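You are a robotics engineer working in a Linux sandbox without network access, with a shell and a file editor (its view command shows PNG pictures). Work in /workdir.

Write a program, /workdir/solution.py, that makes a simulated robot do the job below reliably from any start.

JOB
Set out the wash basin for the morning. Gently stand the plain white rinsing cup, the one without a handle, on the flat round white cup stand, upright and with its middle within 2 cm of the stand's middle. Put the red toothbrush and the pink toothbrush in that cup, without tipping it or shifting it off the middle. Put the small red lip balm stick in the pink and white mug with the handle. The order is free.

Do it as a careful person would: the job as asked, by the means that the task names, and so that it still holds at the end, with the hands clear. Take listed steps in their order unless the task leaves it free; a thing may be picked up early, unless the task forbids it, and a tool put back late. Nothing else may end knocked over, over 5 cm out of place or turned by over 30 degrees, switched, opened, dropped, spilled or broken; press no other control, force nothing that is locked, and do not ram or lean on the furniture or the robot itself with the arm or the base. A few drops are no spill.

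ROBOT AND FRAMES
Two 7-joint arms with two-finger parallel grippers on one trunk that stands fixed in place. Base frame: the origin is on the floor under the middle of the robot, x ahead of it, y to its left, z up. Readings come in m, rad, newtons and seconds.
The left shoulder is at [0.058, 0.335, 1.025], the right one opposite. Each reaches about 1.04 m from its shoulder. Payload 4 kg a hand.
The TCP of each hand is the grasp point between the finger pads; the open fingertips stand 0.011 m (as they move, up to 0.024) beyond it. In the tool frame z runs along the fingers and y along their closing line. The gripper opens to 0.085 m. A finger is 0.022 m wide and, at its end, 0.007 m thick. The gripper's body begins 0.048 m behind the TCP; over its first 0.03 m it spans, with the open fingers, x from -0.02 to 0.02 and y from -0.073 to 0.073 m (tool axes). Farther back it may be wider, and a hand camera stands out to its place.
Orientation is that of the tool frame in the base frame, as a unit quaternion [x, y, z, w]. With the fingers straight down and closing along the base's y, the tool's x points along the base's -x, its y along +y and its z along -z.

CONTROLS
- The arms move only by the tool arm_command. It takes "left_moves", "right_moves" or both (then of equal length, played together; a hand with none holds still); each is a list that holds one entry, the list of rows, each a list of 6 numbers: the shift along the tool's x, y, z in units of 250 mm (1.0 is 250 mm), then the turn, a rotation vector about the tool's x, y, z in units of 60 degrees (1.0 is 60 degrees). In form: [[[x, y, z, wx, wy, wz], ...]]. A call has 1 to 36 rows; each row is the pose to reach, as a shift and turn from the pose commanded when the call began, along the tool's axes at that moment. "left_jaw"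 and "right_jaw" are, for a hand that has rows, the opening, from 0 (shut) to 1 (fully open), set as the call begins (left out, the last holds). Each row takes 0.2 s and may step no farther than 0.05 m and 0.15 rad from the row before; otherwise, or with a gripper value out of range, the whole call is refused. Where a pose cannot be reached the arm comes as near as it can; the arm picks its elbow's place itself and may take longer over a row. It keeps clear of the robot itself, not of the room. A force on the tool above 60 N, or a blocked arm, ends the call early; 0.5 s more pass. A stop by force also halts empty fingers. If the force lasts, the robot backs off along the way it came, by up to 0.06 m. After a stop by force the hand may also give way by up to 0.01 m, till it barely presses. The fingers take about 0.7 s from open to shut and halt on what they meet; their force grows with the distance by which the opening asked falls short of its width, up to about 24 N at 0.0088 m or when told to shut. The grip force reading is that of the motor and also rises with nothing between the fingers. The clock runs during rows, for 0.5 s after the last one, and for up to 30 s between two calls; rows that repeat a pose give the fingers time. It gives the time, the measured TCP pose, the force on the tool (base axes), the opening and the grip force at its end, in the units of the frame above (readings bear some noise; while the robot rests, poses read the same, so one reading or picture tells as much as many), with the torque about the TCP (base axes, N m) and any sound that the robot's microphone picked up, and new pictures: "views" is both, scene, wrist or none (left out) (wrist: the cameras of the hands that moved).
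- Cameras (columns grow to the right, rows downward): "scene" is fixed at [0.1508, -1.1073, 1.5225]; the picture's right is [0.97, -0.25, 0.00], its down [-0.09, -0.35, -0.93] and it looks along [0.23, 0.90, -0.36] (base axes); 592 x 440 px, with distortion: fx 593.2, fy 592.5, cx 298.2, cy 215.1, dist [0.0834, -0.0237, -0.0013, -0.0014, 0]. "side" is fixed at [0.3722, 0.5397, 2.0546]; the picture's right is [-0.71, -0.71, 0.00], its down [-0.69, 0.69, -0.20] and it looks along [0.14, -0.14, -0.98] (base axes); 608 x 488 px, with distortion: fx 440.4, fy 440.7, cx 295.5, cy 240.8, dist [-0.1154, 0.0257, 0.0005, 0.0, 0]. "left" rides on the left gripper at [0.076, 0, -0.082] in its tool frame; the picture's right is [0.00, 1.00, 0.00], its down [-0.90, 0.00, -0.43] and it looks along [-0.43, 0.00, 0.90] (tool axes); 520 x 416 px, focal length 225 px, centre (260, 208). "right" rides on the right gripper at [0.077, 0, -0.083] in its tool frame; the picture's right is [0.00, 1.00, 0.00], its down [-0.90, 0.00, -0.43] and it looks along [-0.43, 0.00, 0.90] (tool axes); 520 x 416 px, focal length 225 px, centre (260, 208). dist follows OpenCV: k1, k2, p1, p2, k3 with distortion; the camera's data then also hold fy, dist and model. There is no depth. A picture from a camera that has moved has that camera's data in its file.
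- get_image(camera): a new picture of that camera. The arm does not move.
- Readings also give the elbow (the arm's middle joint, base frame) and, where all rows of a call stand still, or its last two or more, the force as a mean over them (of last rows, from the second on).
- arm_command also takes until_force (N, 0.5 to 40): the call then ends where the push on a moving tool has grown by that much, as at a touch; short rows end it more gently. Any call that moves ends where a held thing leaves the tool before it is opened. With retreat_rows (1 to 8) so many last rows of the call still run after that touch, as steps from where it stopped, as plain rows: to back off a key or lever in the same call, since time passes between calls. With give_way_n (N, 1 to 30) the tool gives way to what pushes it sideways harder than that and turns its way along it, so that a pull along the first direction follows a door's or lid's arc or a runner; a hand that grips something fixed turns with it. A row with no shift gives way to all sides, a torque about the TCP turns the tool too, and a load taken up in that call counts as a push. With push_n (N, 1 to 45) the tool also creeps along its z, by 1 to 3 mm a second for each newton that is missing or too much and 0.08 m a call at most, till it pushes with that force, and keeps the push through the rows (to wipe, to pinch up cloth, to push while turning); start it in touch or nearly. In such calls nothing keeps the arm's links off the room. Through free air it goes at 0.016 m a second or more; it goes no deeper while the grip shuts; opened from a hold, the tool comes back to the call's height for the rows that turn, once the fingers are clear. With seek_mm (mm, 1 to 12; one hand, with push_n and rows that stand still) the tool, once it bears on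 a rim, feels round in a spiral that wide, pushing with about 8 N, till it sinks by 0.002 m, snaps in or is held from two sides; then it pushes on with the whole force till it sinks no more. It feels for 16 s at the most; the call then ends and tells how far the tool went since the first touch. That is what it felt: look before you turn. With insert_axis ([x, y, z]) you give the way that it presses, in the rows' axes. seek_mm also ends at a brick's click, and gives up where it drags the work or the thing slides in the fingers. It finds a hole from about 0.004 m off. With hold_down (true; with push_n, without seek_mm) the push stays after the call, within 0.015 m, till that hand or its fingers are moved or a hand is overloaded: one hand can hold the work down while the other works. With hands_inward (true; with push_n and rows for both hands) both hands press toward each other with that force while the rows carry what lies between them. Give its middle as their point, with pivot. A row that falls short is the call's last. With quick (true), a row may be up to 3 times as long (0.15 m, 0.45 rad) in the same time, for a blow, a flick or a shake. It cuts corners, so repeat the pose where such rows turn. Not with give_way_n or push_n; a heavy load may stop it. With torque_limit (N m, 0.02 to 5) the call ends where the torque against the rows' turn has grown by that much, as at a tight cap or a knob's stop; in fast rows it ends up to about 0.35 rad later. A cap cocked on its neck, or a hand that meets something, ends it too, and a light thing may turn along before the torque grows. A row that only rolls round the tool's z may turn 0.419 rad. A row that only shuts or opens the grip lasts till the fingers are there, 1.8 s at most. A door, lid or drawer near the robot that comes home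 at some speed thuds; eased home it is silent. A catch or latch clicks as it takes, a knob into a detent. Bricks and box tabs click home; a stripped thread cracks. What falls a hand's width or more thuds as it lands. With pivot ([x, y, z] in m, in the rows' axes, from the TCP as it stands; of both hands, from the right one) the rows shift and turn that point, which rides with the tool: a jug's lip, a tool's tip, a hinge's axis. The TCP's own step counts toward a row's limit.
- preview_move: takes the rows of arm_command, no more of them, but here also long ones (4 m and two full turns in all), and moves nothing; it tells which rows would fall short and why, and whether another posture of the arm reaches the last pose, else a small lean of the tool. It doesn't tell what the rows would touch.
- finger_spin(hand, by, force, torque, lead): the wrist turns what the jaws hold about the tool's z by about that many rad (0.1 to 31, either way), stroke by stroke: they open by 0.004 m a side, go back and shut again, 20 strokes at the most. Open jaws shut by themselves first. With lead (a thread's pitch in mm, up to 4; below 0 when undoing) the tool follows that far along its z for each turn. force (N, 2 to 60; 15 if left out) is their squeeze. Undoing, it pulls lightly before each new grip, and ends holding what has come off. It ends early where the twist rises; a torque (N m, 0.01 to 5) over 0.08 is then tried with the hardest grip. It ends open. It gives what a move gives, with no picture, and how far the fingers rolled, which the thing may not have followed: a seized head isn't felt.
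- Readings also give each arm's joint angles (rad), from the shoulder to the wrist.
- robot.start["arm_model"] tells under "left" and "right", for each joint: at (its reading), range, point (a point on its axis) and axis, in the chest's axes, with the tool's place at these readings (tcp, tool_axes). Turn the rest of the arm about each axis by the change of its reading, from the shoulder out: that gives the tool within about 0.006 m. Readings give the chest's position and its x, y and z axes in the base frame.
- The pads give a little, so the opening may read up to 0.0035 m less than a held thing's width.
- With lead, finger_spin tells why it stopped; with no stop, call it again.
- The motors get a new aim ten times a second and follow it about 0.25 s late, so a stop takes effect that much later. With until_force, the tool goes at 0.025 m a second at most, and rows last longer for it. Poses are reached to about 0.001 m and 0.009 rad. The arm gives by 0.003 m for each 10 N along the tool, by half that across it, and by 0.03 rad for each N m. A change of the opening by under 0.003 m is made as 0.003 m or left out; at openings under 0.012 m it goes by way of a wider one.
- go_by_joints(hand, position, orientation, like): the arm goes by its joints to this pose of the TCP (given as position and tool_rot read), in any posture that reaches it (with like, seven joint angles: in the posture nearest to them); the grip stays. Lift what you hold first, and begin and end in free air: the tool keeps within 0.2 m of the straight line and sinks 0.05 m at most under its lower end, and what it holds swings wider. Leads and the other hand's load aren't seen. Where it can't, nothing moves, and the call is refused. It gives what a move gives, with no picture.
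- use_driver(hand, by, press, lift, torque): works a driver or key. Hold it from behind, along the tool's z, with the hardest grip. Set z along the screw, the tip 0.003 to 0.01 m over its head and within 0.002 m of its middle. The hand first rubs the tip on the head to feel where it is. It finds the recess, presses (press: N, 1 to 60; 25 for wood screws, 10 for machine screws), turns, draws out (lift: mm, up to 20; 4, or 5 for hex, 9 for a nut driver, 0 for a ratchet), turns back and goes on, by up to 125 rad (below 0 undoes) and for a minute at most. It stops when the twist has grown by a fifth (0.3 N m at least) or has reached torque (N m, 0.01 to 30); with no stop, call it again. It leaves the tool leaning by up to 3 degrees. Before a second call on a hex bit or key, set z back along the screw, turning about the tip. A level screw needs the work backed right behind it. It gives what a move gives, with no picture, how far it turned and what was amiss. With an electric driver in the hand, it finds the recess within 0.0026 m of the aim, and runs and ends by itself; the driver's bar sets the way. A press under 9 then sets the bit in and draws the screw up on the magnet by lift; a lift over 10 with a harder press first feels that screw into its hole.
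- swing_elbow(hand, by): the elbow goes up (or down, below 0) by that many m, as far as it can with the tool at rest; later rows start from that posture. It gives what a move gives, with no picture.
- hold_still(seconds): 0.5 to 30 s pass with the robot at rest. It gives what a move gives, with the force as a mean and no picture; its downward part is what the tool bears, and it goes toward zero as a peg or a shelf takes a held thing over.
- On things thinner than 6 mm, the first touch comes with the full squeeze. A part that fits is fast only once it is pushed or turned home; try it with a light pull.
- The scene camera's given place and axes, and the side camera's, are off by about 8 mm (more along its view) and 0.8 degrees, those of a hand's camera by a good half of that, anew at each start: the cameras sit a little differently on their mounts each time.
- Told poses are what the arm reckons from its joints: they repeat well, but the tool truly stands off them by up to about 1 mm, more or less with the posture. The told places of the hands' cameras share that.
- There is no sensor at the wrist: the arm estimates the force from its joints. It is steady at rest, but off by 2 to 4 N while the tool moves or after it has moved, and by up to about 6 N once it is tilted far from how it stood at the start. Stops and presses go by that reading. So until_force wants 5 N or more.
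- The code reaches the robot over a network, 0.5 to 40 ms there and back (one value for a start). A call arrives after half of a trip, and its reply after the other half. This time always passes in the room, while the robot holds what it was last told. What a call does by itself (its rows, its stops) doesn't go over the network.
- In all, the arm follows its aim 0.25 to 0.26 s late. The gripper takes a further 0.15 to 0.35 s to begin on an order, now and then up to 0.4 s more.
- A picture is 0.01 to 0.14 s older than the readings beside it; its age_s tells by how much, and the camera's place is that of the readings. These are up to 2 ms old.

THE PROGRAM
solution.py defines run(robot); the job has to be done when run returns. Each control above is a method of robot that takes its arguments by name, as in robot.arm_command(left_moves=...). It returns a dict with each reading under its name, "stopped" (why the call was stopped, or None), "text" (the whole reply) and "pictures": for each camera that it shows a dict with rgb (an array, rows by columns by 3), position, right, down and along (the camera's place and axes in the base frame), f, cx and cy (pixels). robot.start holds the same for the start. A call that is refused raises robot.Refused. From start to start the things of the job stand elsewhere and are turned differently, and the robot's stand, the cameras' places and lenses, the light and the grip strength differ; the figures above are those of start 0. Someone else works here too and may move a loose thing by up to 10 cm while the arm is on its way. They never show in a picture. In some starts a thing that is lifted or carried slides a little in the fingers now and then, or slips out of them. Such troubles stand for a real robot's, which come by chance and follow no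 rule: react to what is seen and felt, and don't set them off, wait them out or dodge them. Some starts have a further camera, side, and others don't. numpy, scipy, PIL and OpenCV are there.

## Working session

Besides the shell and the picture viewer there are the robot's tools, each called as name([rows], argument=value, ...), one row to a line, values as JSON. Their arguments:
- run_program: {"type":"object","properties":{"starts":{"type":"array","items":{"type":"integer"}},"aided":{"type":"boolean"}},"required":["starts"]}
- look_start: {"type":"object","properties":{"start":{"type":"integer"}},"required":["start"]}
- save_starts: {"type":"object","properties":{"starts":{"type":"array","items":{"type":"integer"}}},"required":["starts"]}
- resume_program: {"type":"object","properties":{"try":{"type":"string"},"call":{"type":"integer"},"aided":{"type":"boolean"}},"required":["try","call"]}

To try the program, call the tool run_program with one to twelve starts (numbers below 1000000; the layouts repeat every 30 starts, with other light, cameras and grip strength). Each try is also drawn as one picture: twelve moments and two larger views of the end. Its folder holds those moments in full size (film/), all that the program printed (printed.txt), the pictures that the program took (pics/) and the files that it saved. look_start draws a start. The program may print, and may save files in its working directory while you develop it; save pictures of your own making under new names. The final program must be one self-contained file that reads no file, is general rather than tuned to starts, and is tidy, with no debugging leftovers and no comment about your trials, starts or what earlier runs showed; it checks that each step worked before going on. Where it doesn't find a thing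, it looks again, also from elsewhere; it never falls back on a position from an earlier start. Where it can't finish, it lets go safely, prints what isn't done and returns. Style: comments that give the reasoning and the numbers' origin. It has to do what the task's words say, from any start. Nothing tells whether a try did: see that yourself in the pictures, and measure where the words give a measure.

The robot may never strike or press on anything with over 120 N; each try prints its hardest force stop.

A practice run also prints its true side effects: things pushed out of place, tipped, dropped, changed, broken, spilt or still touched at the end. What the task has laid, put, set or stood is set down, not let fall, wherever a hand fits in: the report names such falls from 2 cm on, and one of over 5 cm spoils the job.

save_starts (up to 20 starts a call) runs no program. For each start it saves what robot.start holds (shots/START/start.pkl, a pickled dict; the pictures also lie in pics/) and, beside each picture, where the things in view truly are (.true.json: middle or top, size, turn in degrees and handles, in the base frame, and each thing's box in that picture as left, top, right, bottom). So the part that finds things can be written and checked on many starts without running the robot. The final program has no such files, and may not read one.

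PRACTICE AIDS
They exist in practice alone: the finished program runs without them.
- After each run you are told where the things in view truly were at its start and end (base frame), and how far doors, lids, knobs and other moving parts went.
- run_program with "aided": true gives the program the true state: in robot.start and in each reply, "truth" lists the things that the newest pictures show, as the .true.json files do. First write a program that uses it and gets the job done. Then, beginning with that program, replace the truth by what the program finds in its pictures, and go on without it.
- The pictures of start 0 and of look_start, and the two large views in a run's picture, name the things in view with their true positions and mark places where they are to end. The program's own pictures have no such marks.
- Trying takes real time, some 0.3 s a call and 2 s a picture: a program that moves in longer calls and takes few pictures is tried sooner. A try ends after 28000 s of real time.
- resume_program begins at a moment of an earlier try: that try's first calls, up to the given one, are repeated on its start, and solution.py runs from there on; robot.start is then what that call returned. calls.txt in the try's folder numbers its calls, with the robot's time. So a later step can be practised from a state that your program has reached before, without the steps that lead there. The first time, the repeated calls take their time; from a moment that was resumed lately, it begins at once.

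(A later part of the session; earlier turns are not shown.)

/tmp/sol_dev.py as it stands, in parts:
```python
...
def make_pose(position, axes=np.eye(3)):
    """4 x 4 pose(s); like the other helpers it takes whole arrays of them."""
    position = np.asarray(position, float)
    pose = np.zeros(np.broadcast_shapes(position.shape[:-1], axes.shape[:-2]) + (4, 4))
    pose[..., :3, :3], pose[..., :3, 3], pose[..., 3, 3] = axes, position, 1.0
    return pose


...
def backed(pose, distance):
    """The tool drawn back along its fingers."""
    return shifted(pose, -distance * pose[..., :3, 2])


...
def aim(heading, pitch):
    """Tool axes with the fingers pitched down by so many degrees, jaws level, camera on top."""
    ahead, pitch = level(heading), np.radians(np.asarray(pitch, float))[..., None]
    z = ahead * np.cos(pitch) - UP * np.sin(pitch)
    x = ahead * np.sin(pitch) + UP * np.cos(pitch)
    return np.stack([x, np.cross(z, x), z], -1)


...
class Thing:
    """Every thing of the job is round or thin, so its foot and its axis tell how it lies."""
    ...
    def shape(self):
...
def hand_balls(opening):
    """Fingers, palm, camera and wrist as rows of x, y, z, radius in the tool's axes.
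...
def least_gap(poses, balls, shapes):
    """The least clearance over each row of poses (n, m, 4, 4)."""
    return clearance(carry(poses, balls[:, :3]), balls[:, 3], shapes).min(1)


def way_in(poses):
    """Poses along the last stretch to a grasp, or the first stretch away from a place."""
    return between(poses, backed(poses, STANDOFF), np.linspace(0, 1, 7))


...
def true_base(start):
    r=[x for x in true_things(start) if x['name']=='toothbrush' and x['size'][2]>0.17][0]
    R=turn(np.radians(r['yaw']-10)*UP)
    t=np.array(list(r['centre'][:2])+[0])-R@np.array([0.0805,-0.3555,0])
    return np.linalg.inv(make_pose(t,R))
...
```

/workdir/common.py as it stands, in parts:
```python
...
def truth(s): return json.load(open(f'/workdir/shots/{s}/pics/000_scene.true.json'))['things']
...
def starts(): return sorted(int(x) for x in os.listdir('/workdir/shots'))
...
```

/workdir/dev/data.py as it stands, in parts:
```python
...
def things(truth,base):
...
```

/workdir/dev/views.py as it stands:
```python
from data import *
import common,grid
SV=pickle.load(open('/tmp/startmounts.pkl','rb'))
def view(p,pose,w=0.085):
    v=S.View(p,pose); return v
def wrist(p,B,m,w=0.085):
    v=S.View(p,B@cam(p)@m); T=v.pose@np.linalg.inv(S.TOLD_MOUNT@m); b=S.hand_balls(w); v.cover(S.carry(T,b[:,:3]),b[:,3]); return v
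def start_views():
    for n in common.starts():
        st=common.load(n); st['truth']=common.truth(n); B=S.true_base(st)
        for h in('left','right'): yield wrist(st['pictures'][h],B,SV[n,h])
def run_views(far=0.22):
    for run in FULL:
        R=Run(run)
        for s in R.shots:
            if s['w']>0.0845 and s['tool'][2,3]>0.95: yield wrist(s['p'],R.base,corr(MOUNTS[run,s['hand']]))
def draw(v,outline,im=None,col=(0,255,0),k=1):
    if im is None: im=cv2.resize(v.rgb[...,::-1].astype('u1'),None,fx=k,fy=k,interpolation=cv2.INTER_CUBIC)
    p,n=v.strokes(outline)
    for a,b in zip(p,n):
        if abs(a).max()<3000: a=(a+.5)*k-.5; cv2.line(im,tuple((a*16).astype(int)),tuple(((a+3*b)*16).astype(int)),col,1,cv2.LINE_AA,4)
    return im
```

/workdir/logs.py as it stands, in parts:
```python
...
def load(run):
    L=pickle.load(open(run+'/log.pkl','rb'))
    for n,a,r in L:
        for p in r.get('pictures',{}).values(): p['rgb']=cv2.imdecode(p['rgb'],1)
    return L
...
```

View /workdir/v/a.png

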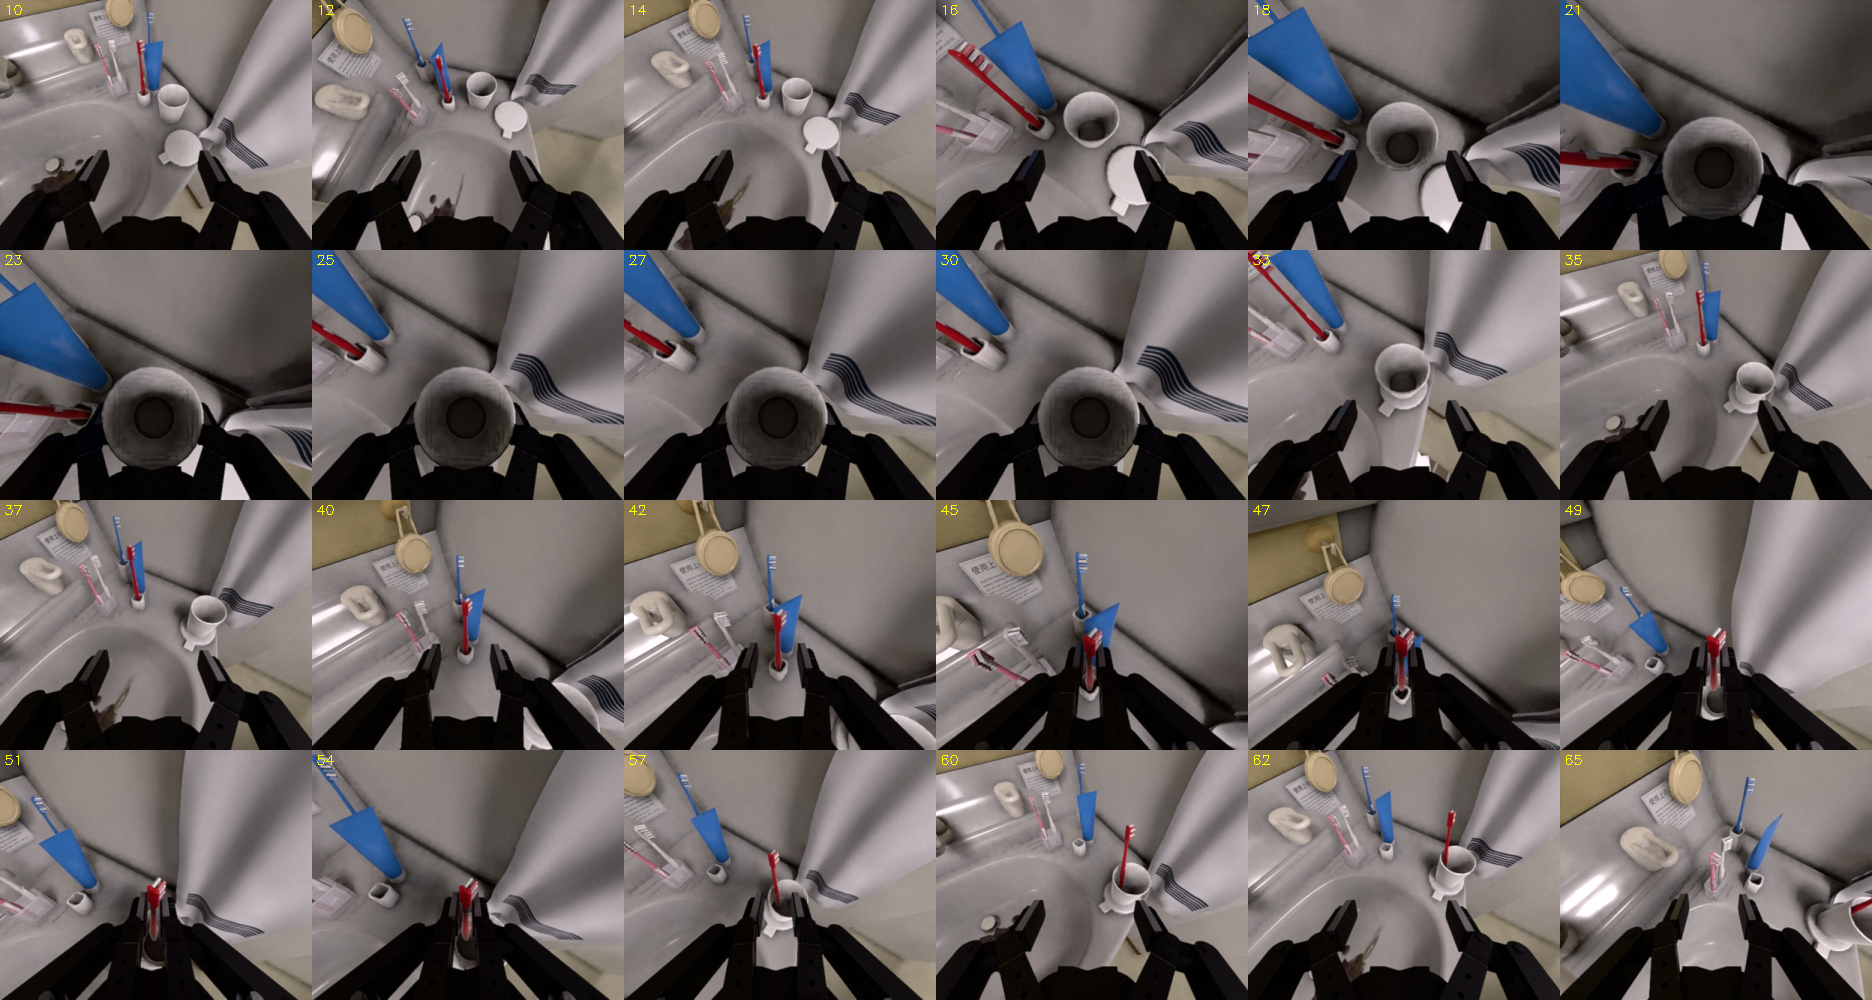

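View /workdir/v/b.png

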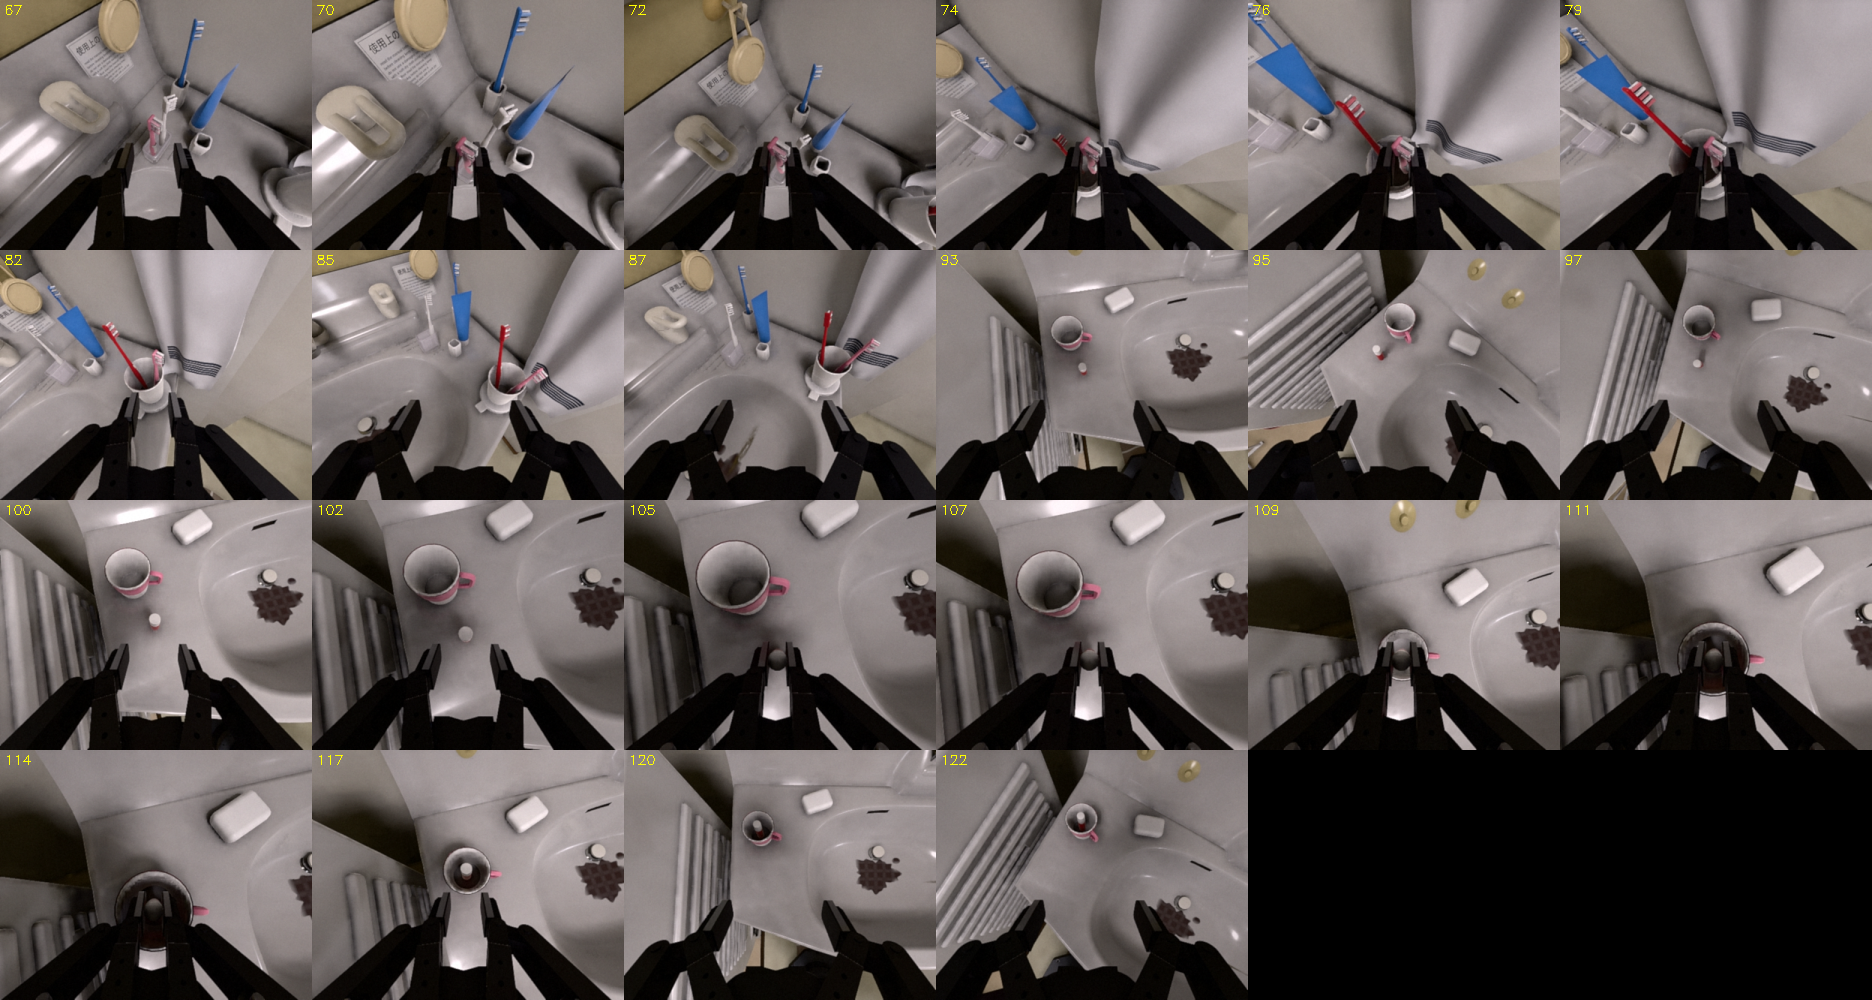

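```bash
cd /workdir && python3 - <<'E'
import sys; sys.path.insert(0,'/workdir/dev')
from views import *
import json
t=common.truth(0); th=t['things'] if isinstance(t,dict) else t
for x in th:
    if 'stand' in x['name'] or 'goal' in x['name']: print(x)
d=[]
for n in common.starts():
    st=common.load(n); st['truth']=common.truth(n); B=S.true_base(st); T=things(st['truth'],B)
    if S.MUG in T and S.BALM in T: d.append((round(np.linalg.norm((T[S.MUG][0]-T[S.BALM][0])[:2]),3),n))
print(sorted(d)[:8])
print([ (n,things(common.truth(n),S.true_base({'truth':common.truth(n)}))[S.STAND][0][:2].round(3).tolist()) for n in common.starts()[:8]])
E
cat runs/008_start32/printed.txt | head -30; grep -n "grasp\|place" runs/008_start3[26]/debug.txt | cut -c1-150
```

```text
{'name': 'cup stand', 'centre': [0.779, 0.102, 0.796], 'size': [0.113, 0.094, 0.012], 'yaw': -45.0, 'tilt': 0, 'foot_top_z': [0.79, 0.802], 'box': [392, 287, 433, 308]}
[(np.float64(0.078), 23), (np.float64(0.094), 6), (np.float64(0.096), 22), (np.float64(0.098), 7), (np.float64(0.101), 11), (np.float64(0.116), 12), (np.float64(0.122), 1), (np.float64(0.122), 31)]
[(0, [-0.097, -0.369]), (1, [-0.097, -0.369]), (2, [-0.071, -0.327]), (3, [-0.073, -0.323]), (4, [-0.097, -0.369]), (5, [-0.105, -0.332]), (6, [-0.097, -0.369]), (7, [-0.097, -0.369])]
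  ** MOVED pink toothbrush [0.966, 0.323, 0.875] -> {'name': 'toothbrush', 'centre': [0.966, 0.319, 0.876], 'size': [0.01, 0.017, 0.155], 'yaw': -27.0
  ** MOVED rinsing cup [0.843, 0.142, 0.845] -> {'name': 'rinsing cup', 'centre': [0.858, 0.135, 0.845], 'size': [0.074, 0.07, 0.085], 'yaw': -51.0, '
  ** MOVED red toothbrush [0.869, 0.132, 0.882] -> {'name': 'toothbrush', 'centre': [0.885, 0.121, 0.886], 'size': [0.01, 0.017, 0.175], 'yaw': 58.0,
real s 461 cpu s 8
runs/008_start32/debug.txt:5:  grasp rinsing cup: worth 0.0063 gap 0.0068 heading -60 pitch 35 opening 0.085
runs/008_start32/debug.txt:11:  place rinsing cup: worth 0.0140 gap 0.0459 heading -60 lean -58
runs/008_start32/debug.txt:21:  grasp red toothbrush: worth 0.0140 gap 0.0186 heading -50 pitch 28 opening 0.04
runs/008_start32/debug.txt:27:  place red toothbrush: worth 0.0140 gap 0.0369 heading -60 lean -60
runs/008_start32/debug.txt:40:  grasp pink toothbrush: worth 0.0060 gap 0.0090 heading -70 pitch 38 opening 0.024
runs/008_start32/debug.txt:49:  place pink toothbrush: worth -0.0026 gap -0.0016 heading -60 lean 0
runs/008_start32/debug.txt:70:  grasp lip balm: worth 0.0135 gap 0.0408 heading 35 pitch 55 opening 0.05
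runs/008_start32/debug.txt:76:  place lip balm: worth 0.0004 gap 0.0010 heading 140 lean 141
runs/008_start36/debug.txt:5:  grasp rinsing cup: worth 0.0139 gap 0.0156 heading -60 pitch 45 opening 0.085
runs/008_start36/debug.txt:11:  place rinsing cup: worth 0.0140 gap 0.0190 heading -55 lean -125
runs/008_start36/debug.txt:21:  grasp red toothbrush: worth 0.0140 gap 0.0207 heading -45 pitch 28 opening 0.04
runs/008_start36/debug.txt:27:  place red toothbrush: worth 0.0135 gap 0.0244 heading -60 lean -20
runs/008_start36/debug.txt:40:  grasp pink toothbrush: worth 0.0056 gap 0.0065 heading -55 pitch 38 opening 0.04
runs/008_start36/debug.txt:50:  place pink toothbrush: worth 0.0073 gap 0.0104 heading -60 lean -180
runs/008_start36/debug.txt:69:  grasp lip balm: worth 0.0135 gap 0.0323 heading -15 pitch 55 opening 0.05
runs/008_start36/debug.txt:75:  place lip balm: worth 0.0010 gap 0.0015 heading -15 lean -35
```

```bash
cd /workdir && python3 - <<'E'
import sys; sys.path.insert(0,'/workdir/dev')
from views import *
mug=S.Thing(S.MUG,np.zeros(3),S.UP)
for below,depth in ((0.012,0.008),(0.010,0.012),(0.008,0.013)):
  for ex in (0.014,0.010):
    o=[]
    for pitch in (25,32,40,48,55):
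        P=S.backed(S.make_pose((0,0,0.004+0.003+0.068-below),S.aim(0,pitch)),depth)
        b=S.hand_balls(0.017+ex); g=S.least_gap(S.way_in(P[None]),b,[mug.shape()])[0]
        o.append(round(g*1000,1))
    print(below,depth,ex,o)
E
cat shots/0/pics/000_side.true.json 2>/dev/null | head -c 1500; ls shots/0 shots/0/pics
```

```text
0.012 0.008 0.014 [np.float64(2.4), np.float64(2.4), np.float64(2.3), np.float64(2.3), np.float64(2.2)]
0.012 0.008 0.01 [np.float64(1.4), np.float64(4.1), np.float64(4.1), np.float64(4.1), np.float64(4.0)]
0.01 0.012 0.014 [np.float64(4.2), np.float64(4.4), np.float64(4.6), np.float64(4.8), np.float64(5.0)]
0.01 0.012 0.01 [np.float64(5.4), np.float64(5.9), np.float64(6.1), np.float64(6.3), np.float64(6.4)]
0.008 0.013 0.014 [np.float64(5.8), np.float64(6.1), np.float64(6.4), np.float64(6.7), np.float64(7.0)]
0.008 0.013 0.01 [np.float64(7.1), np.float64(7.4), np.float64(7.7), np.float64(7.9), np.float64(8.2)]
{"time_s": 0.0, "things": [{"name": "rinsing cup", "centre": [0.837, 0.186, 0.833], "size": [0.074, 0.07, 0.085], "yaw": 52.0, "tilt": 0, "foot_top_z": [0.79, 0.875], "box": [258, 117, 284, 149]}, {"name": "cup stand", "centre": [0.779, 0.102, 0.796], "size": [0.113, 0.094, 0.012], "yaw": -45.0, "tilt": 0, "foot_top_z": [0.79, 0.802], "box": [290, 117, 320, 151]}, {"name": "toothbrush", "centre": [0.902, 0.23, 0.885], "size": [0.01, 0.017, 0.175], "yaw": 55.0, "tilt": 0, "foot_top_z": [0.798, 0.973], "box": [239, 105, 249, 134]}, {"name": "toothbrush", "centre": [0.896, 0.323, 0.875], "size": [0.01, 0.017, 0.155], "yaw": -45.0, "tilt": 0, "foot_top_z": [0.798, 0.953], "box": [216, 133, 227, 156]}, {"name": "lip balm stick", "centre": [0.393, 0.86, 0.824], "size": [0.017, 0.017, 0.068], "yaw": -59.0, "tilt": 0, "foot_top_z": [0.79, 0.858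], "box": [203, 405, 214, 417]}, {"name": "gargling mug", "centre": [0.366, 0.699, 0.82], "size": [0.095, 0.07, 0.06], "yaw": 92.0, "tilt": 0, "foot_top_z": [0.79, 0.85], "box": [246, 359, 275, 389]}, {"name": "mirror heater switch", "centre": [0.583, 0.764, 1.179], "handles": [[0.58, 0.761, 1.186]], "moves": "turns", "axis": [-0.71, 0.71, 0.0], "pivot": [0.585, 0.767, 1.18], "now": -10.0, "shut_open": [-10.0, 10.0], "box": [139, 332, 145, 339]}, {"name": "mirror light switch", "centre": [0.583, 0.764, 1.214], "handles": [[0.58, 0.761, 1.221]], "moves": "turns", "axis": [-0.71, 0.71, 0.0], "pivot": [0.585, 0.767, 1.215], "now": -10.0, "shut_opeshots/0:
pics
start.pkl

shots/0/pics:
000_left.json
000_left.png
000_left.true.json
000_right.json
000_right.png
000_right.true.json
000_scene.json
000_scene.png
000_scene.true.json
000_side.json
000_side.png
000_side.true.json
```

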